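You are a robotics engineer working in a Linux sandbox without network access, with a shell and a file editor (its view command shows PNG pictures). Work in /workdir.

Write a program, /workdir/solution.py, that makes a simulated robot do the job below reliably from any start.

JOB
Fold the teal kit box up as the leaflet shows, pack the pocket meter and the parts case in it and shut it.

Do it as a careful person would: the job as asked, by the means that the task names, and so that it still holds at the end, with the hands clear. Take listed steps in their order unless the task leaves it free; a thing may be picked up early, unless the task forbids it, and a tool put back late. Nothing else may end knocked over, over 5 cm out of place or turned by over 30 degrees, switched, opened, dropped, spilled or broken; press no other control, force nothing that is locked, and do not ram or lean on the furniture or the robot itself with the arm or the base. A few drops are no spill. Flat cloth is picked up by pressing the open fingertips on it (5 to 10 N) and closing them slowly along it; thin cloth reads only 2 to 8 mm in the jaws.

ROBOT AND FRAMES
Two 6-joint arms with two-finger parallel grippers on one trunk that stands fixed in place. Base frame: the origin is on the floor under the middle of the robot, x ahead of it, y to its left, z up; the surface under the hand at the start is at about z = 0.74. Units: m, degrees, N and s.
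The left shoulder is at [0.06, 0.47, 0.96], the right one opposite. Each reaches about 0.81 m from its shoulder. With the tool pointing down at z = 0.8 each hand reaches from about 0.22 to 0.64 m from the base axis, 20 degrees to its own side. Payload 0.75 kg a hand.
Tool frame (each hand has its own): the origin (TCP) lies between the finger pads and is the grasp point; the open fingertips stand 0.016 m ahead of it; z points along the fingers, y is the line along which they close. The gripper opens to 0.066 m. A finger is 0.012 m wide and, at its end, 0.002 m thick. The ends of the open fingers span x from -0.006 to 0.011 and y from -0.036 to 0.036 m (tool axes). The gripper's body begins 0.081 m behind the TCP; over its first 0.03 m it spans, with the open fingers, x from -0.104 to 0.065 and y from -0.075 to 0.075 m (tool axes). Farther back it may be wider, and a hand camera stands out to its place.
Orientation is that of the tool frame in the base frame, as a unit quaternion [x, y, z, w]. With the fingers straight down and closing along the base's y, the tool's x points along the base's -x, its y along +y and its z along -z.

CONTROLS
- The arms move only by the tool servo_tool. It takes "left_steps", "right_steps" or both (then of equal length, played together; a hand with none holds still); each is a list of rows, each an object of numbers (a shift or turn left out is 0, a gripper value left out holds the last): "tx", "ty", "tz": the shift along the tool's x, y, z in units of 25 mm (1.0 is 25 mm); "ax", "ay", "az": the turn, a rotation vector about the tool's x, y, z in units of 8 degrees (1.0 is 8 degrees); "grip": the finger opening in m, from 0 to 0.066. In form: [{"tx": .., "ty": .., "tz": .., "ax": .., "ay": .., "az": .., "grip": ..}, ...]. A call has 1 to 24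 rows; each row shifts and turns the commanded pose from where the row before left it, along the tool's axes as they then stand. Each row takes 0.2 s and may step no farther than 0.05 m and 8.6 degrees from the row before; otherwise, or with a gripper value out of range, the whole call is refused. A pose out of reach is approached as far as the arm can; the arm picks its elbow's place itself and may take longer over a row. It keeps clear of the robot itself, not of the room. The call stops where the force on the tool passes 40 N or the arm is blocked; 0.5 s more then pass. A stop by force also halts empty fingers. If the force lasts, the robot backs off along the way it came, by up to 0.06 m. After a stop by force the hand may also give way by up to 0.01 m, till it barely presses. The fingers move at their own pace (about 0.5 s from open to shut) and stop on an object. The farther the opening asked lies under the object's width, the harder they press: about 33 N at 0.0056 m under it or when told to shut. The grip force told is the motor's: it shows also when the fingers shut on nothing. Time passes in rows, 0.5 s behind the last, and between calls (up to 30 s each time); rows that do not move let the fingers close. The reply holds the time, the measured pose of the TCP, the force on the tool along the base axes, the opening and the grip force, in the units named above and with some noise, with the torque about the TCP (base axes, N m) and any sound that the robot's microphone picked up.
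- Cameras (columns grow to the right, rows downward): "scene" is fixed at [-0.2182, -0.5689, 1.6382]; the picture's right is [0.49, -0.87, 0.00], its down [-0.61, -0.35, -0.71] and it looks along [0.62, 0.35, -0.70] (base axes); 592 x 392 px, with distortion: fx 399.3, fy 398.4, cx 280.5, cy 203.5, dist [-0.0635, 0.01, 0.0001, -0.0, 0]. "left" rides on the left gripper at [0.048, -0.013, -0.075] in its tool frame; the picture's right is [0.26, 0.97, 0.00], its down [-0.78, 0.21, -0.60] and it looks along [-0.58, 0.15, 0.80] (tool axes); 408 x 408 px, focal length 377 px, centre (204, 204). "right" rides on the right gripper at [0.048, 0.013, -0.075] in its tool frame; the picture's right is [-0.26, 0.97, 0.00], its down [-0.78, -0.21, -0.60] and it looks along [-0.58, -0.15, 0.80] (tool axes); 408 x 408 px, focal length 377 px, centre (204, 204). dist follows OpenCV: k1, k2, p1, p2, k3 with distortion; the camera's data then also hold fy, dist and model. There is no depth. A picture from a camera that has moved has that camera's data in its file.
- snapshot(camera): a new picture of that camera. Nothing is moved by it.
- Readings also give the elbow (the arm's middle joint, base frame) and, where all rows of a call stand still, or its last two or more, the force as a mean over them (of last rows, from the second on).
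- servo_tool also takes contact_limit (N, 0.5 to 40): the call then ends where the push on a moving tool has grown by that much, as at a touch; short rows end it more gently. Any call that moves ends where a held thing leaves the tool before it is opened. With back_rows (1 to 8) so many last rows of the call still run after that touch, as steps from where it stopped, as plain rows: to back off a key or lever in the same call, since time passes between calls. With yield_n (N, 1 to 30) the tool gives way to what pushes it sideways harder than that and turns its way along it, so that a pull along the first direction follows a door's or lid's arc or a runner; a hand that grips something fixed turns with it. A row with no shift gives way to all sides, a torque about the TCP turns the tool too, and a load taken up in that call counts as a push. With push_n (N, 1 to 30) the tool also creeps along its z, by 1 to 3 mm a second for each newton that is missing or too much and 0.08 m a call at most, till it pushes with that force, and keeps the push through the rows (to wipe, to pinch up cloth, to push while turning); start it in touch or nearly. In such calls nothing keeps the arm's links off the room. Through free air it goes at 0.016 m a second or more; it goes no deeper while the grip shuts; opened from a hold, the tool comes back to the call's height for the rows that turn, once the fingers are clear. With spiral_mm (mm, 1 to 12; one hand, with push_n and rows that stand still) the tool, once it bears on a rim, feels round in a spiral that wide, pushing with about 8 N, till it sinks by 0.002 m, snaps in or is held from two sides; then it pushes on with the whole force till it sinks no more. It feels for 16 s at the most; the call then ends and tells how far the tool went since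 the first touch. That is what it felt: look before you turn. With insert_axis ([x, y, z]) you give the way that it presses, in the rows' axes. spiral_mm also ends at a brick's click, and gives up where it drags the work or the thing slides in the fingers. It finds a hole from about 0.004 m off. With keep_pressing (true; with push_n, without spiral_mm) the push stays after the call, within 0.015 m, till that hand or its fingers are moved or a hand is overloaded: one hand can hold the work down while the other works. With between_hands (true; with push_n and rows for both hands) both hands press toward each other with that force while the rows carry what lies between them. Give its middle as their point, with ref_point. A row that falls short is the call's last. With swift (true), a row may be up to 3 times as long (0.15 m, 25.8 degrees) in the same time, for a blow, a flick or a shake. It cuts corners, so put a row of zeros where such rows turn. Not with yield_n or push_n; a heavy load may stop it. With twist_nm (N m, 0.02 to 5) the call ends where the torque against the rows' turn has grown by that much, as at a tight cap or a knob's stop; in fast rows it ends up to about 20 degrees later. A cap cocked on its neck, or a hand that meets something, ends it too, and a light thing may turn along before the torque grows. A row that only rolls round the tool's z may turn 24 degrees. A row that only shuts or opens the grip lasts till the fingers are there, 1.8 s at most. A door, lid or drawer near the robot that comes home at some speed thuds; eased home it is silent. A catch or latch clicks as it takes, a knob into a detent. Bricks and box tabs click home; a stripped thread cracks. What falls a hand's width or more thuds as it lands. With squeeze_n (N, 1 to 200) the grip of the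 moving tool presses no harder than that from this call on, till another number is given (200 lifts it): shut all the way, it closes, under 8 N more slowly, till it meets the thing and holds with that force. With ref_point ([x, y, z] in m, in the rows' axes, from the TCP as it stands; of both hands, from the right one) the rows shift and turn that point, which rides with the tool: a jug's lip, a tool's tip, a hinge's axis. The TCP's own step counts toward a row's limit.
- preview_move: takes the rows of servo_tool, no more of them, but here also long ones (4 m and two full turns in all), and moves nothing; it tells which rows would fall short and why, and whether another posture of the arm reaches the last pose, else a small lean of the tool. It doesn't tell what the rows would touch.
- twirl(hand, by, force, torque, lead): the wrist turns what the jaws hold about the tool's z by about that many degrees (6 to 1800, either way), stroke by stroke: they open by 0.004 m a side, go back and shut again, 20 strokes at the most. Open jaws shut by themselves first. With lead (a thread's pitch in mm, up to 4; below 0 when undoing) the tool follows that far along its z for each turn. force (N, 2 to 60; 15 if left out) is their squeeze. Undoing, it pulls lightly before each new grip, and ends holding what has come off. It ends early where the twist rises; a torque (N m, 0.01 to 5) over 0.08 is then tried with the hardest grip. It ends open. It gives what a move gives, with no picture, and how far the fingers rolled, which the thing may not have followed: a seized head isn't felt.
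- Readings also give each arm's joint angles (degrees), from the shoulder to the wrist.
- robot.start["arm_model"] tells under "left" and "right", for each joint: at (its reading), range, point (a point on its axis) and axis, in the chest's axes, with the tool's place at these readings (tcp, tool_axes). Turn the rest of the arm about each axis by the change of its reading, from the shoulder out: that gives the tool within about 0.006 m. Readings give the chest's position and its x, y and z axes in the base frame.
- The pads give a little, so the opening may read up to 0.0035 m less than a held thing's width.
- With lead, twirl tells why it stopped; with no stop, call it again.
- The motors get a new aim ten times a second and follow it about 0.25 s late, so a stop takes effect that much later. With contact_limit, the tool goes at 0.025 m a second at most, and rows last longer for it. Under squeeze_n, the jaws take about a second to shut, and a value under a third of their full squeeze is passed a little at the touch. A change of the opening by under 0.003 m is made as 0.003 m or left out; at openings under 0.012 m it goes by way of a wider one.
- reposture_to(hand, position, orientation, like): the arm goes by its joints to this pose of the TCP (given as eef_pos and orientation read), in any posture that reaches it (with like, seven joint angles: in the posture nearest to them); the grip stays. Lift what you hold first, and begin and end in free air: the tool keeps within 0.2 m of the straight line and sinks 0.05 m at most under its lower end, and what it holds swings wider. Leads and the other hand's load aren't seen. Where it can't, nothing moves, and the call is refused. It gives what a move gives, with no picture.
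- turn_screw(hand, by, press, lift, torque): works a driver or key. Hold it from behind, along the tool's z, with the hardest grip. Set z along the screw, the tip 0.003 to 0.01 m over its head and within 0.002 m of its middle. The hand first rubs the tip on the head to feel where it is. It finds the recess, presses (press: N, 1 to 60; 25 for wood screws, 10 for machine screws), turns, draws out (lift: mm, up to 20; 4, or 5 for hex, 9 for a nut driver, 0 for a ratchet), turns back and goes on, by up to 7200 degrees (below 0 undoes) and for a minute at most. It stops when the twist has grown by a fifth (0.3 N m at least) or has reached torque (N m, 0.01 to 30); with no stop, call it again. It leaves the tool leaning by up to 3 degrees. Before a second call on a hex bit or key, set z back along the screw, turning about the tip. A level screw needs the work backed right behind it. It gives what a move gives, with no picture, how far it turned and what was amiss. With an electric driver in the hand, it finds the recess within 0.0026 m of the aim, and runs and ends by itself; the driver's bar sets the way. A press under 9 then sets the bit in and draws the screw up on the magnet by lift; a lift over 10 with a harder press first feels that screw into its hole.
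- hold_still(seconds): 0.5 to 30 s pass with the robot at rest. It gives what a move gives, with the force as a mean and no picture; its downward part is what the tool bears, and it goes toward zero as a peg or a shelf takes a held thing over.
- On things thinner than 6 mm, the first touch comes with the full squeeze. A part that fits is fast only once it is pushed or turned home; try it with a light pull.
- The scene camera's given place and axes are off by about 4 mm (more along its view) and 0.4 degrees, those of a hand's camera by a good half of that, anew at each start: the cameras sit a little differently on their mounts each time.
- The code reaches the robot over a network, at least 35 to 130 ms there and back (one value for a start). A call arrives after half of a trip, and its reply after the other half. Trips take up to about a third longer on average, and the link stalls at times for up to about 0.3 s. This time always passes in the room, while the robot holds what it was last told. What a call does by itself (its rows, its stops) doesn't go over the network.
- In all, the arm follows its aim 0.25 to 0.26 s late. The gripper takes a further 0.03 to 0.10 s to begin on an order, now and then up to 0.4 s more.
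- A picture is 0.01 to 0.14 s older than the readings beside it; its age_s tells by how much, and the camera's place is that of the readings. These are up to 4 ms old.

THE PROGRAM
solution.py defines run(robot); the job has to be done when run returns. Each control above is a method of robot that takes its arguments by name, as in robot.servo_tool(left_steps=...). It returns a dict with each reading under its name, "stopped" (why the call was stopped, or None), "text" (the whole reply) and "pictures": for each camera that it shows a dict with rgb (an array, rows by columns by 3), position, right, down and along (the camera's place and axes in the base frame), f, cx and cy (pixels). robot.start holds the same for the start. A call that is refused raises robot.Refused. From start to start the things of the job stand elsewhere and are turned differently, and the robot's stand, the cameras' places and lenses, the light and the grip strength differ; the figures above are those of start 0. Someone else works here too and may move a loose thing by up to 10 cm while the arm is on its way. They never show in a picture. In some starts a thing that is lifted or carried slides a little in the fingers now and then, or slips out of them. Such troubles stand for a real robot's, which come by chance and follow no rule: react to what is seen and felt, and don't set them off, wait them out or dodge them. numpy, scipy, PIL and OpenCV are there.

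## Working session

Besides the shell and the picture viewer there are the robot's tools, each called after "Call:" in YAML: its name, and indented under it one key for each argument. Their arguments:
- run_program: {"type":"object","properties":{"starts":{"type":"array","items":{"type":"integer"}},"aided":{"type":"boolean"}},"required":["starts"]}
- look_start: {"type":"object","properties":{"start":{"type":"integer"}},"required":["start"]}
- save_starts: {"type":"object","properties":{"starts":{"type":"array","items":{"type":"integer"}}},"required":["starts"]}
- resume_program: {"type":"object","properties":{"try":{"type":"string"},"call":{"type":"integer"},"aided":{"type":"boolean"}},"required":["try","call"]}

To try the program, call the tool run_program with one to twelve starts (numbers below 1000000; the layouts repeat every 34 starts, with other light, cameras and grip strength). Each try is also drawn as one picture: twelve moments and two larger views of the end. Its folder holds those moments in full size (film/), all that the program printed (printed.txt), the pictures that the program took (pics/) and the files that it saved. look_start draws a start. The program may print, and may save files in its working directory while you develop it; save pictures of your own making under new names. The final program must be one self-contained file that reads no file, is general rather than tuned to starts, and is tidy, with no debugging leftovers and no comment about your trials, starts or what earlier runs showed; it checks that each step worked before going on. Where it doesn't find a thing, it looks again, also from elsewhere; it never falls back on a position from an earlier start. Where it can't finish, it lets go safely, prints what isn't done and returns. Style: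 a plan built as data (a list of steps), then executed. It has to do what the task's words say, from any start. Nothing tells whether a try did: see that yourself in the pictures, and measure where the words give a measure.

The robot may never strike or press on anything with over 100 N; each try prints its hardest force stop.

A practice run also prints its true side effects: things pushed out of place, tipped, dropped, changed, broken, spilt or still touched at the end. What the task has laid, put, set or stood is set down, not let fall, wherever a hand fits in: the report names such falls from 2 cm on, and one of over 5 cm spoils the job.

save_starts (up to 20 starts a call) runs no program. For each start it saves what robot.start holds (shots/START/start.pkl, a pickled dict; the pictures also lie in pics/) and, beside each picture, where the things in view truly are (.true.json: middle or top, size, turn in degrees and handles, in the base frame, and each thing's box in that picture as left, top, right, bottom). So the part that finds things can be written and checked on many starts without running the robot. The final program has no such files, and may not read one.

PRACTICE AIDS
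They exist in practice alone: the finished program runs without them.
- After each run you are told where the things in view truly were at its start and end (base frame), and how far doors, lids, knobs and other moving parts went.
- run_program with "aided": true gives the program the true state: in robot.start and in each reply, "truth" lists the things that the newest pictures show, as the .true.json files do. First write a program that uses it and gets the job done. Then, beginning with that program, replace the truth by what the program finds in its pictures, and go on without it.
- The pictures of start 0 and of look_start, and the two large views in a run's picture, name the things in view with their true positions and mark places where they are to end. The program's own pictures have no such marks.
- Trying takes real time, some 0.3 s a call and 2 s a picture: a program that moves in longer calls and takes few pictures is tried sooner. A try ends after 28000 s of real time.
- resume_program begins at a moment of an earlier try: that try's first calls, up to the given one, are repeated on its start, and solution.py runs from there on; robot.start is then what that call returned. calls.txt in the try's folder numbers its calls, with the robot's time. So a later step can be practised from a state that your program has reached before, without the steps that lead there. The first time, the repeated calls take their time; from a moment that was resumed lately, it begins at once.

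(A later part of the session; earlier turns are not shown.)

View /workdir/view/a.png

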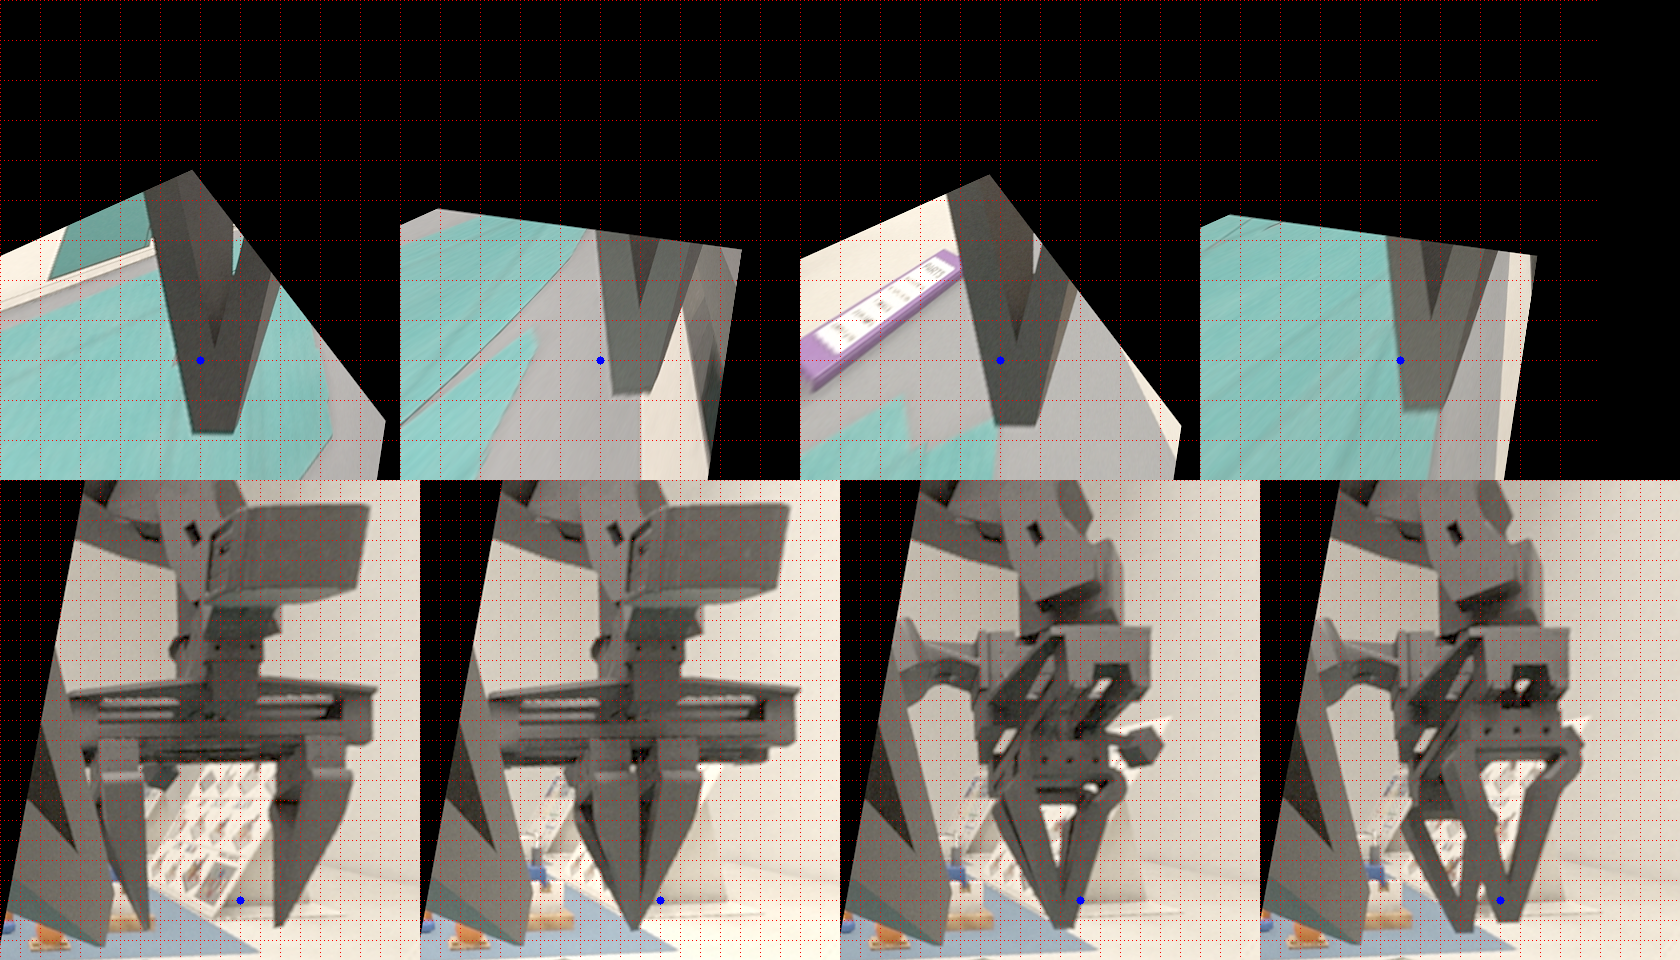

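```bash
cd /workdir; cat > dev/motion.py <<'EOF'
import numpy as np, os, sys, time, pickle
import cv2
from scipy.spatial.transform import Rotation as Rot
np.set_printoptions(precision=4, suppress=True, linewidth=200)
HANDS=('left','right')
SH={'left':np.array([0.06,0.47,0.96]),'right':np.array([0.06,-0.47,0.96])}
TIP=np.array([0.003,0,0.016])
UP=np.array([0,0,1.])
def unit(v):
    v=np.asarray(v,float); return v/np.linalg.norm(v)
def Rx(d):
    c,s=np.cos(np.radians(d)),np.sin(np.radians(d)); return np.array([[1,0,0],[0,c,-s],[0,s,c]])
def Ry(d):
    c,s=np.cos(np.radians(d)),np.sin(np.radians(d)); return np.array([[c,0,s],[0,1,0],[-s,0,c]])
def Rz(d):
    c,s=np.cos(np.radians(d)),np.sin(np.radians(d)); return np.array([[c,-s,0],[s,c,0],[0,0,1]])
def rotv(v): return Rot.from_rotvec(np.radians(v)).as_matrix()
def vrot(R): return np.degrees(Rot.from_matrix(R).as_rotvec())
def rot(axis,deg): return rotv(unit(axis)*deg)
DOWN=np.diag([-1.,1,-1])
def tool(az,tilt,roll=0): return Rz(az)@Ry(-tilt)@DOWN@Rz(roll)
def frame(z,y):
    z=unit(z); y=unit(np.asarray(y,float)-z*np.dot(y,z)); return np.array([np.cross(y,z),y,z]).T
def azim(h,p):
    d=np.asarray(p)-SH[h]; return np.degrees(np.arctan2(d[1],d[0]))
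def ik(h,p,R):
    w=p-0.2*R[:,2]-SH[h]
    az=np.degrees(np.arctan2(w[1],w[0])); r=np.hypot(w[0],w[1]); d=np.linalg.norm(w)
    a,b=0.30594,0.3
    c=(d*d-a*a-b*b)/(2*a*b)
    if abs(c)>1: return None
    e=np.degrees(np.arccos(c))
    q2=np.degrees(np.arctan2(r,w[2])-np.arctan2(b*np.sin(np.radians(e)),a+b*c))-11.31; q4=e+11.31
    F=Rz(az)@Ry(q2+q4-90); z=F.T@R[:,2]
    q6=np.degrees(np.arccos(np.clip(z[0],-1,1))); q5=np.degrees(np.arctan2(z[1],-z[2]))
    y=(F@Rx(q5)@Ry(q6)).T@R[:,1]
    return np.array([az,q2,q4,q5,q6,np.degrees(np.arctan2(y[2],y[1]))])
def fk(h,q):
    A=Rz(q[0]); el=SH[h]+A@Ry(q[1])@np.array([0.06,0,0.3]); F=A@Ry(q[1]+q[2]-90); w=el+F[:,0]*0.3
    G=F@Rx(q[3])@Ry(q[4]); T=G@Rx(q[5])
    return w+0.2*G[:,0],np.array([-T[:,2],T[:,1],T[:,0]]).T,np.array([UP,A[:,1],A[:,1],F[:,0],G[:,1],G[:,0]]),np.array([SH[h],SH[h],el,w,w,w])
def pose(r,h): return np.array(r[h+'_eef_pos']),Rot.from_quat(r[h+'_orientation']).as_matrix()
def gravity(h,q):
    p,R,ax,o=fk(h,q)
    masses=[(0.54,o[2],2),(1.0,(o[2]+o[3])/2,3),(1.0,0.6*o[3]+0.4*p-0.006*R[:,0],6)]
    g=np.zeros(6)
    for m,c,n in masses: g[:n]+=m*(np.cross(c-o[:n],-UP)*ax[:n]).sum(1)
    return g
SAG=np.array([0,-1.58,-0.85,-30,-10,-30]); FR0=np.array([0.2,0.52,0.5,0.25,0.3,0.25]); FR1=np.array([0,0.76,0.05,8,5,0])
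KP=np.array([1.5,4.6,4.0,0.3,0.65,0.2])
class Bot:
    def __init__(s,robot):
        s.robot=robot; s.r=robot.start; s.log=[]; s.truth={}; s.n=0
        s.cmd={h:pose(s.r,h) for h in HANDS}
        s.off={h:np.zeros(6) for h in HANDS}; s.dp={h:np.zeros(3) for h in HANDS}
        s.goal={h:s.where(h) for h in HANDS}
        s.bias={h:np.zeros((2,6)) for h in HANDS}
        s.grip={h:s.r[h+'_gripper_width'] for h in HANDS}
        s.out=open('out.txt','w'); s.note(s.r,'start',None)
    def say(s,*a): print(*a,file=s.out,flush=True)
    def note(s,r,kind,arg):
        for t in r.get('truth',[]): s.truth[t['name'].replace('teal kit box ','')]=t
        if 'left_eef_pos' in r: s.r=r
        extra=[l for l in r['text'].split('\n') if not l.startswith(('left_','right_','chest','t:','taken')) and 'joints allow' not in l]
        if extra: s.say('   >>',extra)
        s.log.append(dict(kind=kind,arg=arg,r=r,read=s.r,cmd=dict(s.cmd),truth=dict(s.truth)))
    def save(s): pickle.dump(s.log,open('log.pkl','wb'))
    def snap(s,cam):
        r=s.robot.snapshot(camera=cam); s.n+=1; s.note(r,'snap',cam); return r['pictures'][cam]
    def q(s,h): return ik(h,*pose(s.r,h))
    def true(s,h,q):
        p,R,ax,_=fk(h,q); R=rotv(s.off[h]@ax)@R
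        return p+s.dp[h]+R@TIP,R
    def where(s,h): return s.true(h,s.q(h))
    def joints(s,h,tip,R):
        p=np.asarray(tip)-R@TIP-s.dp[h]; Rr=R
        for i in range(3):
            q=ik(h,p,Rr)
            if q is None: return None
            Rr=rotv(-s.off[h]@fk(h,q)[2])@R
        return ik(h,p,Rr)
    def sync(s,h,q=None):
        p,R=fk(h,q)[:2] if q is not None else pose(s.r,h)
        r=s.robot.reposture_to(hand=h,position=list(map(float,p)),orientation=list(map(float,Rot.from_matrix(R).as_quat()))); s.n+=1
        s.cmd[h]=(p,R); s.note(r,'repost',h); s.goal[h]=s.where(h)
    def line(s,h,wps,step=0.02,turn=5):
        p0,R0=s.goal[h]; out=[]
        for p1,R1 in wps:
            p1=np.asarray(p1,float); R1=R0 if R1 is None else R1; rv=vrot(R0.T@R1)
            n=int(max(1,np.ceil(np.linalg.norm(p1-p0)/step-1e-6),np.ceil(np.linalg.norm(rv)/turn-1e-6)))
            out+=[s.joints(h,p0+(p1-p0)*i/n,R0@rotv(rv*i/n)) for i in range(1,n+1)]
            p0,R0=p1,R1
        assert all(q is not None for q in out),'unreachable'
        return out
    def jline(s,h,tip,R):
        q0=s.q(h); q1=s.joints(h,tip,R); assert q1 is not None,'unreachable'
        n=int(max(1,np.ceil(np.max(abs(q1-q0)/[3,3,4,6,5,7]))))
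        return [q0+(q1-q0)*i/n for i in range(1,n+1)]
    def commands(s,h,qs,force):
        at=s.q(h); out=[]; way=np.zeros(6); run=np.zeros(6)
        for i,q in enumerate(qs):
            d=q-at; new=np.sign(d)*(abs(d)>0.04)
            run=np.where(new*way<0,0,run)+abs(d)*abs(new); way=new
            at=np.where(way!=0,q,at); g=gravity(h,q)
            c=q+SAG*g+way*(FR0+FR1*abs(g))+np.where(way>0,s.bias[h][0],np.where(way<0,s.bias[h][1],s.bias[h].mean(0)))
            if force is not None:
                p,R,ax,o=fk(h,q); f=np.asarray(force,float); f=f if f.ndim==1 else f[i]
                c=c+np.cross(ax,p+R@TIP-o)@f/KP
            out.append(c)
        return out,way*(run>0.5)
    def play(s,paths,grip=None,force=None,learn=False,**kw):
        grip=grip or {}; force=force or {}
        n=max(len(v) for v in paths.values()); cm={}; ways={}
        for h,v in paths.items():
            c,ways[h]=s.commands(h,v,force.get(h)); cm[h]=[fk(h,q)[:2] for q in c+[c[-1]]*(n-len(c))]
            s.goal[h]=s.true(h,v[-1])
        s.grip.update(grip)
        rows={h:[] for h in paths}; cur={h:s.cmd[h] for h in paths}; after={h:[] for h in paths}
        for i in range(n):
            m=max(int(np.ceil(max(np.linalg.norm(cm[h][i][0]-cur[h][0])/0.048,np.linalg.norm(vrot(cur[h][1].T@cm[h][i][1]))/8.4,1e-3))) for h in paths)
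            for h in paths:
                dp=(cm[h][i][0]-cur[h][0])/m; rv=vrot(cur[h][1].T@cm[h][i][1])/m
                for k in range(m):
                    row=dict(zip(['tx','ty','tz','ax','ay','az'],map(float,[*(dp@cur[h][1]/0.025),*(rv/8)])))
                    if h in grip: row['grip']=float(grip[h])
                    rows[h].append(row); cur[h]=(cur[h][0]+dp,cur[h][1]@rotv(rv)); after[h].append(cur[h])
        n=len(next(iter(rows.values())))
        for k in range(0,n,24):
            r=s.robot.servo_tool(**{h+'_steps':rows[h][k:k+24] for h in paths},**kw); s.n+=1
            for h in paths: s.cmd[h]=after[h][min(k+24,n)-1]
            s.note(r,'servo',dict(q={h:v[-1] for h,v in paths.items()},way=ways,last=k+24>=n,force=force,learn=learn))
            if r['stopped']:
                for h in paths: s.cmd[h]=pose(r,h); s.goal[h]=s.where(h)
                return r
        if learn:
            for h,v in paths.items():
                e=np.clip(v[-1]-s.q(h),-1,1)
                s.bias[h][0]+=0.6*e*(ways[h]>0); s.bias[h][1]+=0.6*e*(ways[h]<0)
        return r
    def go(s,h,wps,grip=None,force=None,step=0.02,turn=5,**kw):
        return s.play({h:s.line(h,wps,step,turn)},None if grip is None else {h:grip},{h:force},**kw)
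    def to(s,h,p,R=None,**kw): return s.go(h,[(p,R)],**kw)
    def fly(s,h,p,R,grip=None):
        return s.play({h:s.jline(h,np.asarray(p,float),R)},None if grip is None else {h:grip},learn=True)
    def settle(s,h,tol=0.001):
        for i in range(3):
            if np.linalg.norm(s.where(h)[0]-s.goal[h][0])<tol: break
            s.play({h:[s.joints(h,*s.goal[h])]*1},learn=True)
    def box(s):
        t=s.truth['teal kit box']; c=np.array(t['centre']); c[2]=0.74; yaw=t['yaw']-180
        a,b=s.truth.get('front wall'),s.truth.get('lid')
        return c,Rz(yaw)
    def show(s,h,tag=''):
        p,R=s.where(h); pc,Rc=s.goal[h]; t=s.truth.get('teal kit box'); c,B=s.box()
        ang=' '.join('%s=%.0f'%(''.join(w[0] for w in k.split())+('d' if k=='lid' else ''),v['now']) for k,v in sorted(s.truth.items()) if 'now' in v and abs(v['now'])>0.9)
        f=lambda v,k=1000:'[%s]'%' '.join('%.1f'%x for x in np.asarray(v)*k)
        s.say(f'#{s.n} {tag} {h[0]} tip',f((p-c)@B),'err',f((p-pc)@B),'%.1fd'%np.linalg.norm(vrot(R@Rc.T)),'F',f(np.array(s.r[h+'_contact_force'])@B,1),'w%.1f'%(s.r[h+'_gripper_width']*1000),'| box',t['centre'],t['yaw'],t['tilt'],ang)
def run(robot):
    b=Bot(robot)
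    try: body(b)
    finally: b.save()
EOF
cat > dev/exp.py <<'EOF'
def body(b):
    rng=np.random.default_rng(1)
    for h,p in (('left',[0.32,0.30,0.98]),('right',[0.32,-0.30,0.98])):
        b.sync(h,ik(h,np.array(p),tool(azim(h,p),10)))
    for k in range(14):
        far='left' if k%2 else 'right'
        cen={}
        for h in SH:
            sg=1 if h=='left' else -1
            p=np.array([rng.uniform(0.30,0.44),sg*(rng.uniform(-0.08,0.1) if h==far else rng.uniform(0.34,0.40)),rng.uniform(0.80,0.86)+(0.05 if h!=far else 0)])
            d=np.linalg.norm((p-SH[h])[:2])
            cen[h]=(p,tool(azim(h,p),np.clip((d-0.45)*150,0,35)+rng.uniform(0,12))@Rx(rng.uniform(-20,20))@Rz(rng.uniform(-100,100)))
        near='left' if far=='right' else 'right'
        b.play({near:b.jline(near,*cen[near])}); b.play({far:b.jline(far,*cen[far])}); b.show(far)
        for i in range(5):
            b.play({h:b.line(h,[(cen[h][0]+rng.uniform(-1,1,3)*[0.03,0.03,0.02],cen[h][1]@rotv(rng.uniform(-1,1,3)*6))],0.01,3) for h in SH}); b.show(far)
        b.snap(far)
EOF
cat dev/motion.py dev/exp.py > solution.py
```

```text
(no output)
```

Call:
run_program:
  starts: [0,12]
  aided: true

```text
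start 0: the program ran to its end; ended at 235 s after 119 calls; force stops 0; side effects: none; picture: runs/006_start0/film.png
truly, at the start (base frame, m): teal kit box middle [0.414, -0.004, 0.742], turned 169.0 degrees; pocket meter middle [0.435, 0.295, 0.748], turned 27.0 degrees; teal kit box inside top [0.413, -0.005, 0.743], turned 169.0 degrees; parts case middle [0.573, -0.283, 0.748], turned -154.0 degrees; teal kit box right front ear middle [0.326, 0.128, 0.742], turned to 0.0 degrees (shut 90.0, open 0.0); teal kit box wall top middle [0.44, 0.133, 0.742], turned to 0.0 degrees (shut 90.0, open 0.0); teal kit box inner wall middle [0.445, 0.16, 0.742], turned to 0.0 degrees (shut 90.0, open 0.0); teal kit box front wall middle [0.434, 0.106, 0.742], turned to 0.0 degrees (shut 90.0, open 0.0); teal kit box right side middle [0.304, 0.017, 0.742], turned to -0.0 degrees (shut 90.0, open 0.0); teal kit box left front ear middle [0.544, 0.086, 0.742], turned to 0.0 degrees (shut 90.0, open 0.0); teal kit box right back ear middle [0.284, -0.092, 0.742], turned to -0.0 degrees (shut 90.0, open 0.0); teal kit box left side middle [0.523, -0.025, 0.742], turned to -0.0 degrees (shut 90.0, open 0.0); parts holder middle [0.58, -0.86, 0.75], turned -90.0 degrees; teal kit box back wall middle [0.393, -0.113, 0.742], turned to -0.1 degrees (shut 90.0, open 0.0); orange pulley middle [0.351, 0.475, 0.762], turned 180.0 degrees; box leaflet middle [0.68, 0.042, 0.873], turned -101.0 degrees
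truly, at the end (base frame, m): teal kit box middle [0.414, -0.004, 0.742], turned 169.0 degrees; pocket meter middle [0.435, 0.295, 0.748], turned 27.0 degrees; teal kit box inside top [0.413, -0.005, 0.743], turned 169.0 degrees; parts case middle [0.573, -0.283, 0.748], turned -154.0 degrees; teal kit box lid flap middle [0.354, -0.317, 0.741], turned to -0.0 degrees (shut 90.0, open 0.0); teal kit box back wall middle [0.393, -0.113, 0.742], turned to -0.1 degrees (shut 90.0, open 0.0); teal kit box left side middle [0.523, -0.025, 0.742], turned to -0.0 degrees (shut 90.0, open 0.0); teal kit box right side middle [0.304, 0.017, 0.742], turned to -0.0 degrees (shut 90.0, open 0.0); teal kit box left back ear middle [0.502, -0.133, 0.742], turned to -0.0 degrees (shut 90.0, open 0.0); teal kit box right back ear middle [0.284, -0.092, 0.742], turned to -0.0 degrees (shut 90.0, open 0.0); teal kit box lid middle [0.373, -0.217, 0.741], turned to 0.1 degrees (shut 90.0, open 0.0); teal kit box left lid wing middle [0.471, -0.239, 0.741], turned to 0.0 degrees (shut 90.0, open 0.0); teal kit box front wall middle [0.434, 0.106, 0.742], turned to 0.0 degrees (shut 90.0, open 0.0); teal kit box wall top middle [0.44, 0.133, 0.742], turned to 0.0 degrees (shut 90.0, open 0.0); teal kit box right lid wing middle [0.273, -0.201, 0.741], turned to 0.0 degrees (shut 90.0, open 0.0); teal kit box left front ear middle [0.544, 0.086, 0.742], turned to 0.0 degrees (shut 90.0, open 0.0)
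truly, parts that move: teal kit box right front ear turns from 90 (shut) to 0 (open) degrees: 0 at the start, 0 to 0 on the way, 0 at the end; teal kit box wall top turns from 90 (shut) to 0 (open) degrees: 0 at the start, 0 to 0 on the way, 0 at the end; teal kit box inner wall turns from 90 (shut) to 0 (open) degrees: 0 at the start, 0 to 0 on the way, 0 at the end; teal kit box front wall turns from 90 (shut) to 0 (open) degrees: 0 at the start, 0 to 0 on the way, 0 at the end; teal kit box right side turns from 90 (shut) to 0 (open) degrees: -0 at the start, -0 to -0 on the way, -0 at the end; teal kit box left front ear turns from 90 (shut) to 0 (open) degrees: 0 at the start, 0 to 0 on the way, 0 at the end; teal kit box right back ear turns from 90 (shut) to 0 (open) degrees: -0 at the start, -0 to -0 on the way, -0 at the end; teal kit box left side turns from 90 (shut) to 0 (open) degrees: -0 at the start, -0 to -0 on the way, -0 at the end

start 12: the program ran to its end; ended at 247 s after 119 calls; force stops 0; side effects: none; picture: runs/006_start12/film.png
truly, at the start (base frame, m): teal kit box middle [0.454, 0.021, 0.741], turned -170.0 degrees; pocket meter middle [0.392, 0.313, 0.748], turned 97.0 degrees; teal kit box inside top [0.454, 0.02, 0.743], turned -170.0 degrees; parts case middle [0.502, -0.398, 0.748], turned -163.0 degrees; teal kit box right back ear middle [0.365, -0.108, 0.741], turned to 0.0 degrees (shut 90.0, open 0.0); teal kit box right lid wing middle [0.394, -0.214, 0.741], turned to 0.0 degrees (shut 90.0, open 0.0); teal kit box right side middle [0.345, 0.001, 0.741], turned to 0.0 degrees (shut 90.0, open 0.0); teal kit box inner wall middle [0.424, 0.185, 0.741], turned to 0.0 degrees (shut 90.0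, open 0.0); teal kit box wall top middle [0.429, 0.158, 0.741], turned to -0.0 degrees (shut 90.0, open 0.0); teal kit box front wall middle [0.434, 0.131, 0.741], turned to -0.0 degrees (shut 90.0, open 0.0); teal kit box right front ear middle [0.325, 0.112, 0.741], turned to -0.0 degrees (shut 90.0, open 0.0); teal kit box back wall middle [0.474, -0.088, 0.741], turned to -0.0 degrees (shut 90.0, open 0.0); teal kit box lid middle [0.493, -0.193, 0.741], turned to 0.0 degrees (shut 90.0, open 0.0); teal kit box left front ear middle [0.543, 0.152, 0.741], turned to -0.0 degrees (shut 90.0, open 0.0); teal kit box lid flap middle [0.511, -0.292, 0.741], turned to 0.0 degrees (shut 90.0, open 0.0); teal kit box left back ear middle [0.583, -0.068, 0.741], turned to 0.0 degrees (shut 90.0, open 0.0)
truly, at the end (base frame, m): teal kit box middle [0.454, 0.021, 0.741], turned -170.0 degrees; teal kit box inside top [0.454, 0.02, 0.743], turned -170.0 degrees; parts case middle [0.502, -0.398, 0.748], turned -163.0 degrees; teal kit box right back ear middle [0.365, -0.108, 0.741], turned to 0.0 degrees (shut 90.0, open 0.0); teal kit box back wall middle [0.474, -0.088, 0.741], turned to -0.0 degrees (shut 90.0, open 0.0); teal kit box right side middle [0.345, 0.001, 0.741], turned to 0.0 degrees (shut 90.0, open 0.0); teal kit box lid flap middle [0.511, -0.292, 0.741], turned to 0.0 degrees (shut 90.0, open 0.0); teal kit box right lid wing middle [0.394, -0.214, 0.741], turned to 0.0 degrees (shut 90.0, open 0.0); teal kit box lid middle [0.493, -0.193, 0.741], turned to 0.0 degrees (shut 90.0, open 0.0); teal kit box left back ear middle [0.583, -0.068, 0.741], turned to 0.0 degrees (shut 90.0, open 0.0); teal kit box left side middle [0.563, 0.041, 0.741],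 turned to 0.0 degrees (shut 90.0, open 0.0); teal kit box front wall middle [0.434, 0.131, 0.741], turned to -0.0 degrees (shut 90.0, open 0.0); teal kit box wall top middle [0.429, 0.158, 0.741], turned to -0.0 degrees (shut 90.0, open 0.0); teal kit box left lid wing middle [0.593, -0.178, 0.741], turned to 0.0 degrees (shut 90.0, open 0.0); teal kit box inner wall middle [0.424, 0.185, 0.741], turned to 0.0 degrees (shut 90.0, open 0.0); teal kit box left front ear middle [0.543, 0.152, 0.741], turned to -0.0 degrees (shut 90.0, open 0.0)
truly, parts that move: teal kit box right back ear turns from 90 (shut) to 0 (open) degrees: 0 at the start, 0 to 0 on the way, 0 at the end; teal kit box right lid wing turns from 90 (shut) to 0 (open) degrees: 0 at the start, 0 to 0 on the way, 0 at the end; teal kit box right side turns from 90 (shut) to 0 (open) degrees: 0 at the start, 0 to 0 on the way, 0 at the end; teal kit box inner wall turns from 90 (shut) to 0 (open) degrees: 0 at the start, 0 to 0 on the way, 0 at the end; teal kit box wall top turns from 90 (shut) to 0 (open) degrees: -0 at the start, -0 to -0 on the way, -0 at the end; teal kit box front wall turns from 90 (shut) to 0 (open) degrees: -0 at the start, -0 to -0 on the way, -0 at the end; teal kit box right front ear turns from 90 (shut) to 0 (open) degrees: -0 at the start, -0 to -0 on the way, -0 at the end; teal kit box back wall turns from 90 (shut) to 0 (open) degrees: -0 at the start, -0 to -0 on the way, -0 at the end
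```

```bash
cd /workdir; grep ">>" runs/006*/out.txt | head -5; cat > dev/an4.py <<'EOF'
exec(open('/workdir/dev/motion.py').read())
ALL=[]
for s in (0,12):
    log=pickle.load(open(f'runs/006_start{s}/log.pkl','rb'))
    D={h:[] for h in SH}
    for e in log:
        if e['kind']!='servo' or not e['arg']['last']: continue
        for h in e['arg']['q']:
            q=ik(h,*pose(e['r'],h)); qc=ik(h,*e['cmd'][h]); p,R,ax,pts=fk(h,q)
            tau=np.cross(ax,p-pts)@e['r'][h+'_contact_force']+ax@e['r'][h+'_torque']
            D[h].append(np.r_[e['arg']['way'][h],qc-q,gravity(h,q),tau,(p-fk(h,e['arg']['q'][h])[0])*1000])
    for h in SH:
        A=np.array(D[h]); out=[]; ALL.append(A)
        print(s,h,'rms',np.sqrt((A[:,24:]**2).mean(0)))
for A in ALL+[np.vstack(ALL)]:
        out=[]
        for j in range(6):
            sg,er,g,tau=A[:,j],A[:,6+j],A[:,12+j],A[:,18+j]
            m=sg!=0
            X=np.c_[sg,g,sg*abs(g),g*0+1][m]
            co=np.linalg.lstsq(X,er[m],rcond=1e-4)[0]
            k=np.linalg.lstsq(np.c_[er,g+1e-9],tau,rcond=1e-4)[0]
            out.append('%4.2f %5.2f %5.2f %5.2f(%4.2f) k%5.2f'%(*co,np.std(X@co-er[m]),k[0]))
        print(' |'.join(out))
EOF
python3 dev/an4.py
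```

```text
0 left rms [0.7417 1.1322 1.2907]
0 right rms [0.97   1.0946 0.8406]
12 left rms [1.2006 1.2437 1.373 ]
12 right rms [1.017  1.2477 1.7525]
0.17  0.00  0.00  0.05(0.10) k-1.83 |0.43 -1.39  0.84 -0.11(0.13) k-0.14 |0.39 -0.79  0.28 -0.03(0.18) k-7.40 |0.14 -7.30  4.68 -0.04(0.22) k 0.09 |0.31 -4.48  1.11  0.03(0.21) k 1.86 |0.21 -23.32 38.94  0.05(0.29) k 0.01
0.21  0.00  0.00 -0.03(0.12) k-1.57 |0.53 -1.50  0.76 -0.01(0.11) k-0.06 |0.75 -0.30 -0.54 -0.31(0.21) k-7.50 |0.20 -9.04  3.63  0.06(0.26) k 0.08 |0.25 -5.14  1.96  0.06(0.22) k 2.00 |0.16 -26.69 97.06 -0.03(0.31) k 0.03
0.17  0.00  0.00  0.05(0.13) k-1.67 |0.59 -1.71  0.62  0.13(0.17) k 0.04 |0.50  0.67  0.20 -0.54(0.25) k-6.75 |0.13 -11.99  7.95 -0.15(0.26) k 0.12 |0.39 -4.09 -2.38 -0.09(0.26) k 1.62 |0.24 -71.50 23.75  0.21(0.33) k 0.02
0.17  0.00  0.00 -0.03(0.13) k-1.27 |0.66 -1.72  0.69  0.28(0.19) k-0.29 |1.15  1.75 -1.54 -1.11(0.22) k-6.69 |0.16 -10.23  4.80  0.06(0.25) k-0.05 |0.39 -3.58 -5.23 -0.08(0.22) k 2.23 |0.23 -69.76 -10.87 -0.05(0.30) k 0.03
0.18  0.00  0.00  0.01(0.13) k-1.58 |0.56 -1.58  0.72  0.08(0.18) k-0.12 |0.66  0.62 -0.28 -0.62(0.23) k-6.92 |0.17 -9.58  4.68 -0.02(0.27) k 0.06 |0.33 -4.22 -0.87 -0.02(0.24) k 1.89 |0.22 -46.71 32.88  0.04(0.33) k 0.02
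```

```bash
cd /workdir; python3 - <<'EOF'
s=open('dev/motion.py').read()
s=s.replace("SAG=np.array([0,-1.58,-0.85,-30,-10,-30]); FR0=np.array([0.2,0.52,0.5,0.25,0.3,0.25]); FR1=np.array([0,0.76,0.05,8,5,0])",
"SAG=np.array([0,-1.5,-0.95,-9.6,-4.3,-46]); FR0=np.array([0.18,0.53,0.55,0.17,0.31,0.24]); FR1=np.array([0,0.75,0,4.7,0,0])")
s=s.replace("class Bot:",'''def spheres(h,q,w):
    p,R,ax,o=fk(h,q); S=[]
    for s in (-1,1):
        S+=[(0.003,s*(w/2+0.001),0.012,0.004),(0.003,s*(w/2+0.002),0.002,0.007)]
        for z,hw,t in ((-0.012,0.006,0.005),(-0.028,0.009,0.007),(-0.045,0.012,0.009),(-0.06,0.016,0.011)):
            S+=[(0.004+k*hw,s*(w/2+t),z,t+0.002) for k in (-1,1)]
    S+=[(x,y,-0.097,0.02) for x in (-0.016,0.016) for y in (-0.057,-0.028,0,0.028,0.057)]
    S+=[(0.048,-0.013 if h=='left' else 0.013,-0.08,0.018),(-0.083,-0.008,-0.108,0.028),(-0.083,0.008,-0.108,0.028),(-0.05,0,-0.118,0.02)]
    S+=[(0,0,z,0.033) for z in (-0.13,-0.165,-0.2)]
    S=np.array(S); S[:,:3]=p+S[:,:3]@R.T
    return np.r_[S,[[*(o[3]+(o[2]-o[3])*t),0.035] for t in (0.15,0.3,0.5,0.7,1)]]
def gap(A,B): return (np.linalg.norm(A[:,None,:3]-B[None,:,:3],axis=2)-A[:,None,3]-B[None,:,3]).min()
class Bot:''')
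s=s.replace("        n=max(len(v) for v in paths.values()); cm={}; ways={}\n","""        n=max(len(v) for v in paths.values()); cm={}; ways={}
        g=min(gap(*[spheres(h,paths[h][min(i,len(paths[h])-1)] if h in paths else s.q(h),grip.get(h,s.grip[h])) for h in HANDS]) for i in range(n))
        if g<0.01: s.say('   hands near',round(g*1000))
""")
s=s.replace("def run(robot):\n    b=Bot(robot)\n","""CAL={0:dict(left=([0.708,-0.04,-0.04,-2.909,0.148,4.926],[0,0,1]),right=([-0.6525,-0.43,-0.43,1.34,-0.475,1.58],[-2.5,4,1.3]))}
def run(robot):
    b=Bot(robot)
    for h in HANDS: b.off[h]=np.array(CAL[0][h][0]); b.dp[h]=np.array(CAL[0][h][1])/1000; b.goal[h]=b.where(h)
""")
open('dev/motion.py','w').write(s)
EOF
cat > dev/exp.py <<'EOF'
def body(b):
    for h,p in (('left',[0.28,0.15,0.95]),('right',[0.32,-0.22,0.95])):
        b.sync(h,ik(h,np.array(p),tool(azim(h,p),0)))
    b.snap('left'); b.snap('right')
    c,B=b.box(); W=lambda x,y,z:c+B@np.array([x,y,z])/1000
    X,Y=B[:,0],B[:,1]
    Rr=tool(70,35,-60)
    b.fly('right',W(10,-65,25),Rr,grip=0); b.to('right',W(10,-65,3),force=[0,0,-8],step=0.005); b.show('right','hold')
    Rl=frame(-UP*np.cos(0.45)+X*np.sin(0.45)-Y*0.2,X)
    b.say(b.joints('left',W(-145,40,0),Rl))
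    b.fly('left',W(-147,40,25),Rl,grip=0); b.to('left',W(-147,40,0),step=0.005,force=[0,0,-2]); b.show('left','down')
    b.to('left',W(-138,40,0),step=0.003,force=[0,0,-1]); b.show('left','in')
    b.to('left',W(-132,40,0),step=0.003,force=[0,0,-1]); b.show('left','in')
    def arc(a,r): return W(-86.5-r*np.cos(np.radians(a)),40,1.5+r*np.sin(np.radians(a)))
    for a in (3,6,10,15,20,30):
        b.to('left',arc(a,45),step=0.003); b.show('left','arc %d'%a)
    b.snap('scene')
    b.to('left',arc(30,65),step=0.005); b.show('left','release')
    b.to('left',W(-150,40,2),step=0.005); b.show('left','release')
EOF
cat dev/motion.py dev/exp.py > solution.py
```

```text
(no output)
```

Call:
run_program:
  starts: [0]
  aided: true

```text
start 0: the program ran to its end; ended at 24 s after 19 calls; force stops 0; side effects: kit box is still touched; picture: runs/007_start0/film.png
truly, at the start (base frame, m): teal kit box middle [0.414, -0.004, 0.742], turned 169.0 degrees; pocket meter middle [0.435, 0.295, 0.748], turned 27.0 degrees; teal kit box inside top [0.413, -0.005, 0.743], turned 169.0 degrees; parts case middle [0.573, -0.283, 0.748], turned -154.0 degrees; teal kit box right front ear middle [0.326, 0.128, 0.742], turned to 0.0 degrees (shut 90.0, open 0.0); teal kit box wall top middle [0.44, 0.133, 0.742], turned to 0.0 degrees (shut 90.0, open 0.0); teal kit box inner wall middle [0.445, 0.16, 0.742], turned to 0.0 degrees (shut 90.0, open 0.0); teal kit box front wall middle [0.434, 0.106, 0.742], turned to 0.0 degrees (shut 90.0, open 0.0); teal kit box right side middle [0.304, 0.017, 0.742], turned to -0.0 degrees (shut 90.0, open 0.0); teal kit box left front ear middle [0.544, 0.086, 0.742], turned to 0.0 degrees (shut 90.0, open 0.0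); teal kit box right back ear middle [0.284, -0.092, 0.742], turned to -0.0 degrees (shut 90.0, open 0.0); teal kit box left side middle [0.523, -0.025, 0.742], turned to -0.0 degrees (shut 90.0, open 0.0); parts holder middle [0.58, -0.86, 0.75], turned -90.0 degrees; teal kit box back wall middle [0.393, -0.113, 0.742], turned to -0.1 degrees (shut 90.0, open 0.0); orange pulley middle [0.351, 0.475, 0.762], turned 180.0 degrees; box leaflet middle [0.68, 0.042, 0.873], turned -101.0 degrees
truly, at the end (base frame, m): teal kit box middle [0.418, 0.001, 0.741], turned 169.0 degrees; pocket meter middle [0.435, 0.295, 0.748], turned 27.0 degrees; teal kit box inside top [0.417, -0.001, 0.743], turned 169.0 degrees; parts case middle [0.573, -0.283, 0.748], turned -154.0 degrees; teal kit box back wall middle [0.397, -0.108, 0.742], turned to 0.1 degrees (shut 90.0, open 0.0); teal kit box right side middle [0.308, 0.022, 0.742], turned to 0.0 degrees (shut 90.0, open 0.0); teal kit box right front ear middle [0.33, 0.132, 0.742], turned to 0.0 degrees (shut 90.0, open 0.0); teal kit box left back ear middle [0.506, -0.128, 0.742], turned to 0.1 degrees (shut 90.0, open 0.0); teal kit box right back ear middle [0.288, -0.087, 0.742], turned to 0.0 degrees (shut 90.0, open 0.0); teal kit box left side middle [0.527, -0.02, 0.742], turned to 0.1 degrees (shut 90.0, open 0.0); teal kit box lid middle [0.377, -0.212, 0.742], turned to -0.1 degrees (shut 90.0, open 0.0); teal kit box left lid wing middle [0.476, -0.234, 0.742], turned to 0.0 degrees (shut 90.0, open 0.0); teal kit box right lid wing middle [0.277, -0.197, 0.742], turned to -0.0 degrees (shut 90.0, open 0.0); teal kit box front wall middle [0.438, 0.111, 0.742], turned to -0.0 degrees (shut 90.0, open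 0.0); teal kit box wall top middle [0.444, 0.138, 0.742], turned to 0.0 degrees (shut 90.0, open 0.0); teal kit box inner wall middle [0.449, 0.165, 0.742], turned to -0.0 degrees (shut 90.0, open 0.0)
truly, parts that move: teal kit box right front ear turns from 90 (shut) to 0 (open) degrees: 0 at the start, 0 to 0 on the way, 0 at the end; teal kit box wall top turns from 90 (shut) to 0 (open) degrees: 0 at the start, 0 to 0 on the way, 0 at the end; teal kit box inner wall turns from 90 (shut) to 0 (open) degrees: 0 at the start, 0 to 0 on the way, -0 at the end; teal kit box front wall turns from 90 (shut) to 0 (open) degrees: 0 at the start, 0 to 0 on the way, -0 at the end; teal kit box right side turns from 90 (shut) to 0 (open) degrees: -0 at the start, -0 to -0 on the way, 0 at the end; teal kit box left front ear turns from 90 (shut) to 0 (open) degrees: 0 at the start, 0 to 0 on the way, 0 at the end; teal kit box right back ear turns from 90 (shut) to 0 (open) degrees: -0 at the start, -0 to -0 on the way, 0 at the end; teal kit box left side turns from 90 (shut) to 0 (open) degrees: -0 at the start, -0 to 0.1 on the way, 0.1 at the end
```

```bash
cd /workdir; cat > o <<'EOF'
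#!/bin/bash
d=$(ls -d /workdir/runs/*_start* | sort | tail -1); n=$(basename $d | cut -d_ -f1)
for x in /workdir/runs/${n}_*; do echo "== $x"; cat $x/out.txt; done
EOF
chmod +x o; ./o
```

```text
== /workdir/runs/007_start0
#6 hold r tip [8.1 -69.9 3.5] err [-0.5 -1.6 0.5] 0.9d F [-8.4 -12.3 18.9] w0.0 | box [0.416, -0.001, 0.741] 169.0 0 
[-68.731   32.3352 114.9003  62.7289  16.6845 -30.3496]
   >> ["left hand out of reach, approached as far as the arm can: row 11 (row 11: the arm would meet the robot's body; short by 0.02 m and 5.0 degrees)"]
   >> ["left hand out of reach, approached as far as the arm can: row 1 (row 1: the arm would meet the robot's body; short by 0.014 m and 1.0 degrees)"]
#8 down l tip [-138.5 45.4 35.5] err [10.7 9.9 35.5] 4.6d F [2.0 -1.8 5.1] w0.0 | box [0.417, 0.0, 0.741] 169.0 0 
   >> ["left hand out of reach, approached as far as the arm can: row 1 (row 1: the arm would meet the robot's body; short by 0.011 m and 2.0 degrees)"]
#9 in l tip [-138.6 45.6 35.3] err [1.6 10.1 35.3] 4.6d F [1.5 -2.4 5.5] w0.0 | box [0.417, 0.0, 0.741] 169.0 0 
#10 in l tip [-137.4 48.8 32.3] err [-3.2 13.3 32.3] 4.6d F [-6.7 7.6 5.7] w0.0 | box [0.417, 0.0, 0.741] 169.0 0 
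#11 arc 3 l tip [-136.7 48.1 40.9] err [-3.3 13.6 37.1] 4.6d F [1.4 0.3 -8.1] w0.0 | box [0.417, 0.001, 0.741] 169.0 0 
#12 arc 6 l tip [-135.3 46.3 40.2] err [-2.0 11.8 34.0] 4.5d F [-8.4 9.4 5.6] w0.0 | box [0.417, 0.001, 0.741] 169.0 0 
#13 arc 10 l tip [-135.8 48.7 46.3] err [-3.0 14.2 37.0] 4.8d F [1.8 1.7 -8.6] w0.0 | box [0.417, 0.001, 0.741] 169.0 0 
#14 arc 15 l tip [-132.8 48.8 50.9] err [-0.9 14.2 37.7] 4.7d F [2.6 -2.7 -9.0] w0.0 | box [0.417, 0.001, 0.741] 169.0 0 
#15 arc 20 l tip [-130.0 45.4 56.5] err [0.8 10.9 39.6] 4.5d F [-0.5 1.1 -9.7] w0.0 | box [0.417, 0.001, 0.741] 169.0 0 
#16 arc 30 l tip [-126.9 46.6 64.1] err [0.5 12.1 40.1] 4.8d F [-1.0 1.4 -9.5] w0.0 | box [0.417, 0.001, 0.741] 169.0 0 
#18 release l tip [-152.2 45.8 70.8] err [-6.4 11.4 36.8] 4.3d F [6.4 -9.9 -8.9] w0.0 | box [0.418, 0.001, 0.741] 169.0 0 
   >> ["left hand out of reach, approached as far as the arm can: row 4 (row 4: the arm would meet the robot's body; short by 0.005 m and 0.0 degrees)"]
#19 release l tip [-158.2 46.7 52.1] err [-5.3 12.4 50.1] 4.1d F [1.8 -3.2 5.7] w0.0 | box [0.418, 0.001, 0.741] 169.0 0 
```

```bash
cd /workdir; cat > dev/an7.py <<'EOF'
exec(open('/workdir/dev/motion.py').read())
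def pr(cam,P):
    Q=(np.array(P,float)-cam['position'])@np.array([cam['right'],cam['down'],cam['along']]).T
    x=Q[:,:2]/Q[:,2:]; r2=(x**2).sum(1)[:,None]; k=cam['dist']; x=x*(1+k[0]*r2+k[1]*r2**2)
    return x*[cam['f'],cam['fy']]+[cam['cx'],cam['cy']]
outs=[]
for s in (2,4,7,9):
    cam=pickle.load(open(f'shots/{s}/start.pkl','rb'))['pictures']['scene']
    im=cv2.resize((255*(cam['rgb'][...,::-1]/255)**0.7).astype('u1'),None,fx=1.5,fy=1.5)
    for (x,z,col) in ((0.2,0.833,(0,0,255)),(0.25,0.74,(0,255,0))):
        for u in pr(cam,[[x,y,z] for y in np.arange(-0.6,0.61,0.05)]): cv2.circle(im,tuple((u*1.5).astype(int).tolist()),2,col,-1)
    outs.append(im)
cv2.imwrite('view/a.png',np.vstack([np.hstack(outs[:2]),np.hstack(outs[2:])]))
EOF
python3 dev/an7.py
cat > dev/exp.py <<'EOF'
def body(b):
    h='left'; rng=np.random.default_rng(0); res=[]
    for tilt,az,roll in [(0,0,0),(0,90,0),(0,-90,0),(0,-45,0),(25,0,0),(45,0,0),(25,0,90),(40,0,90),(30,-90,0),(30,-90,90),(30,-60,0),(-15,0,0),(-15,0,90)]:
      for z in (0.75,0.80):
        R=tool(az,tilt,roll); p=np.array([0.42,0.15,0.95])
        q=b.joints(h,p,R)
        if q is None or q[4]<5: b.say('skip',tilt,az,roll); continue
        if z==0.75: b.sync(h,q)
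        p0,R0=b.cmd[h]; p1=np.array([0.42,0.15,z])
        rows=[dict(zip(['tx','ty','tz'],map(float,(p1-p0)@R0/0.025)))]+[dict(zip(['tx','ty','tz'],map(float,np.array([-0.012,0,0])@R0/0.025)))]*23
        r=b.robot.preview_move(left_steps=rows); t=r['text']
        import re
        m=re.search(r'row (\d+)',t); k=int(m.group(1)) if m else 99
        x=0.42-0.012*(k-1); S=spheres(h,ik(h,np.array([x,0.15,z]),R0),0.066); i=np.argmin(np.hypot(np.maximum(S[:,0]-0.2,0),np.maximum(S[:,2]-0.833,0))-S[:,3])
        b.say(tilt,az,roll,z,'x',round(x,3),S[i],t[:230] if tilt==0 and az==0 else re.findall(r'row \d+: ([^;]*); short by ([\d.]+)',t)[:1])
EOF
cat dev/motion.py dev/exp.py > solution.py
```

```text
(no output)
```

View /workdir/view/a.png

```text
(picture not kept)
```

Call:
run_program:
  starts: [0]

```text
start 0: the program ran to its end; ended at 25 s after 39 calls; force stops 0; side effects: none; picture: runs/008_start0/film.png
truly, at the start (base frame, m): teal kit box middle [0.414, -0.004, 0.742], turned 169.0 degrees; pocket meter middle [0.435, 0.295, 0.748], turned 27.0 degrees; teal kit box inside top [0.413, -0.005, 0.743], turned 169.0 degrees; parts case middle [0.573, -0.283, 0.748], turned -154.0 degrees; teal kit box right front ear middle [0.326, 0.128, 0.742], turned to 0.0 degrees (shut 90.0, open 0.0); teal kit box wall top middle [0.44, 0.133, 0.742], turned to 0.0 degrees (shut 90.0, open 0.0); teal kit box inner wall middle [0.445, 0.16, 0.742], turned to 0.0 degrees (shut 90.0, open 0.0); teal kit box front wall middle [0.434, 0.106, 0.742], turned to 0.0 degrees (shut 90.0, open 0.0); teal kit box right side middle [0.304, 0.017, 0.742], turned to -0.0 degrees (shut 90.0, open 0.0); teal kit box left front ear middle [0.544,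 0.086, 0.742], turned to 0.0 degrees (shut 90.0, open 0.0); teal kit box right back ear middle [0.284, -0.092, 0.742], turned to -0.0 degrees (shut 90.0, open 0.0); teal kit box left side middle [0.523, -0.025, 0.742], turned to -0.0 degrees (shut 90.0, open 0.0); parts holder middle [0.58, -0.86, 0.75], turned -90.0 degrees; teal kit box back wall middle [0.393, -0.113, 0.742], turned to -0.1 degrees (shut 90.0, open 0.0); orange pulley middle [0.351, 0.475, 0.762], turned 180.0 degrees; box leaflet middle [0.68, 0.042, 0.873], turned -101.0 degrees
truly, at the end (base frame, m): teal kit box middle [0.414, -0.004, 0.742], turned 169.0 degrees; pocket meter middle [0.435, 0.295, 0.748], turned 27.0 degrees; teal kit box inside top [0.413, -0.005, 0.743], turned 169.0 degrees; parts case middle [0.573, -0.283, 0.748], turned -154.0 degrees; teal kit box wall top middle [0.44, 0.133, 0.742], turned to 0.0 degrees (shut 90.0, open 0.0); teal kit box inner wall middle [0.445, 0.16, 0.742], turned to 0.0 degrees (shut 90.0, open 0.0); teal kit box front wall middle [0.434, 0.106, 0.742], turned to 0.0 degrees (shut 90.0, open 0.0); teal kit box right front ear middle [0.326, 0.128, 0.742], turned to 0.0 degrees (shut 90.0, open 0.0); teal kit box left front ear middle [0.544, 0.086, 0.742], turned to 0.0 degrees (shut 90.0, open 0.0); teal kit box right side middle [0.304, 0.017, 0.742], turned to -0.0 degrees (shut 90.0, open 0.0); teal kit box left side middle [0.523, -0.025, 0.742], turned to -0.0 degrees (shut 90.0, open 0.0); box leaflet middle [0.68, 0.042, 0.873], turned -101.0 degrees; teal kit box back wall middle [0.393, -0.113, 0.742], turned to -0.1 degrees (shut 90.0, open 0.0); teal kit box right back ear middle [0.284, -0.092, 0.742], turned to -0.0 degrees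 (shut 90.0, open 0.0); teal kit box left back ear middle [0.502, -0.133, 0.742], turned to -0.0 degrees (shut 90.0, open 0.0); orange pulley middle [0.351, 0.475, 0.762], turned 180.0 degrees
truly, parts that move: teal kit box right front ear turns from 90 (shut) to 0 (open) degrees: 0 at the start, 0 to 0 on the way, 0 at the end; teal kit box wall top turns from 90 (shut) to 0 (open) degrees: 0 at the start, 0 to 0 on the way, 0 at the end; teal kit box inner wall turns from 90 (shut) to 0 (open) degrees: 0 at the start, 0 to 0 on the way, 0 at the end; teal kit box front wall turns from 90 (shut) to 0 (open) degrees: 0 at the start, 0 to 0 on the way, 0 at the end; teal kit box right side turns from 90 (shut) to 0 (open) degrees: -0 at the start, -0 to -0 on the way, -0 at the end; teal kit box left front ear turns from 90 (shut) to 0 (open) degrees: 0 at the start, 0 to 0 on the way, 0 at the end; teal kit box right back ear turns from 90 (shut) to 0 (open) degrees: -0 at the start, -0 to -0 on the way, -0 at the end; teal kit box left side turns from 90 (shut) to 0 (open) degrees: -0 at the start, -0 to -0 on the way, -0 at the end
```

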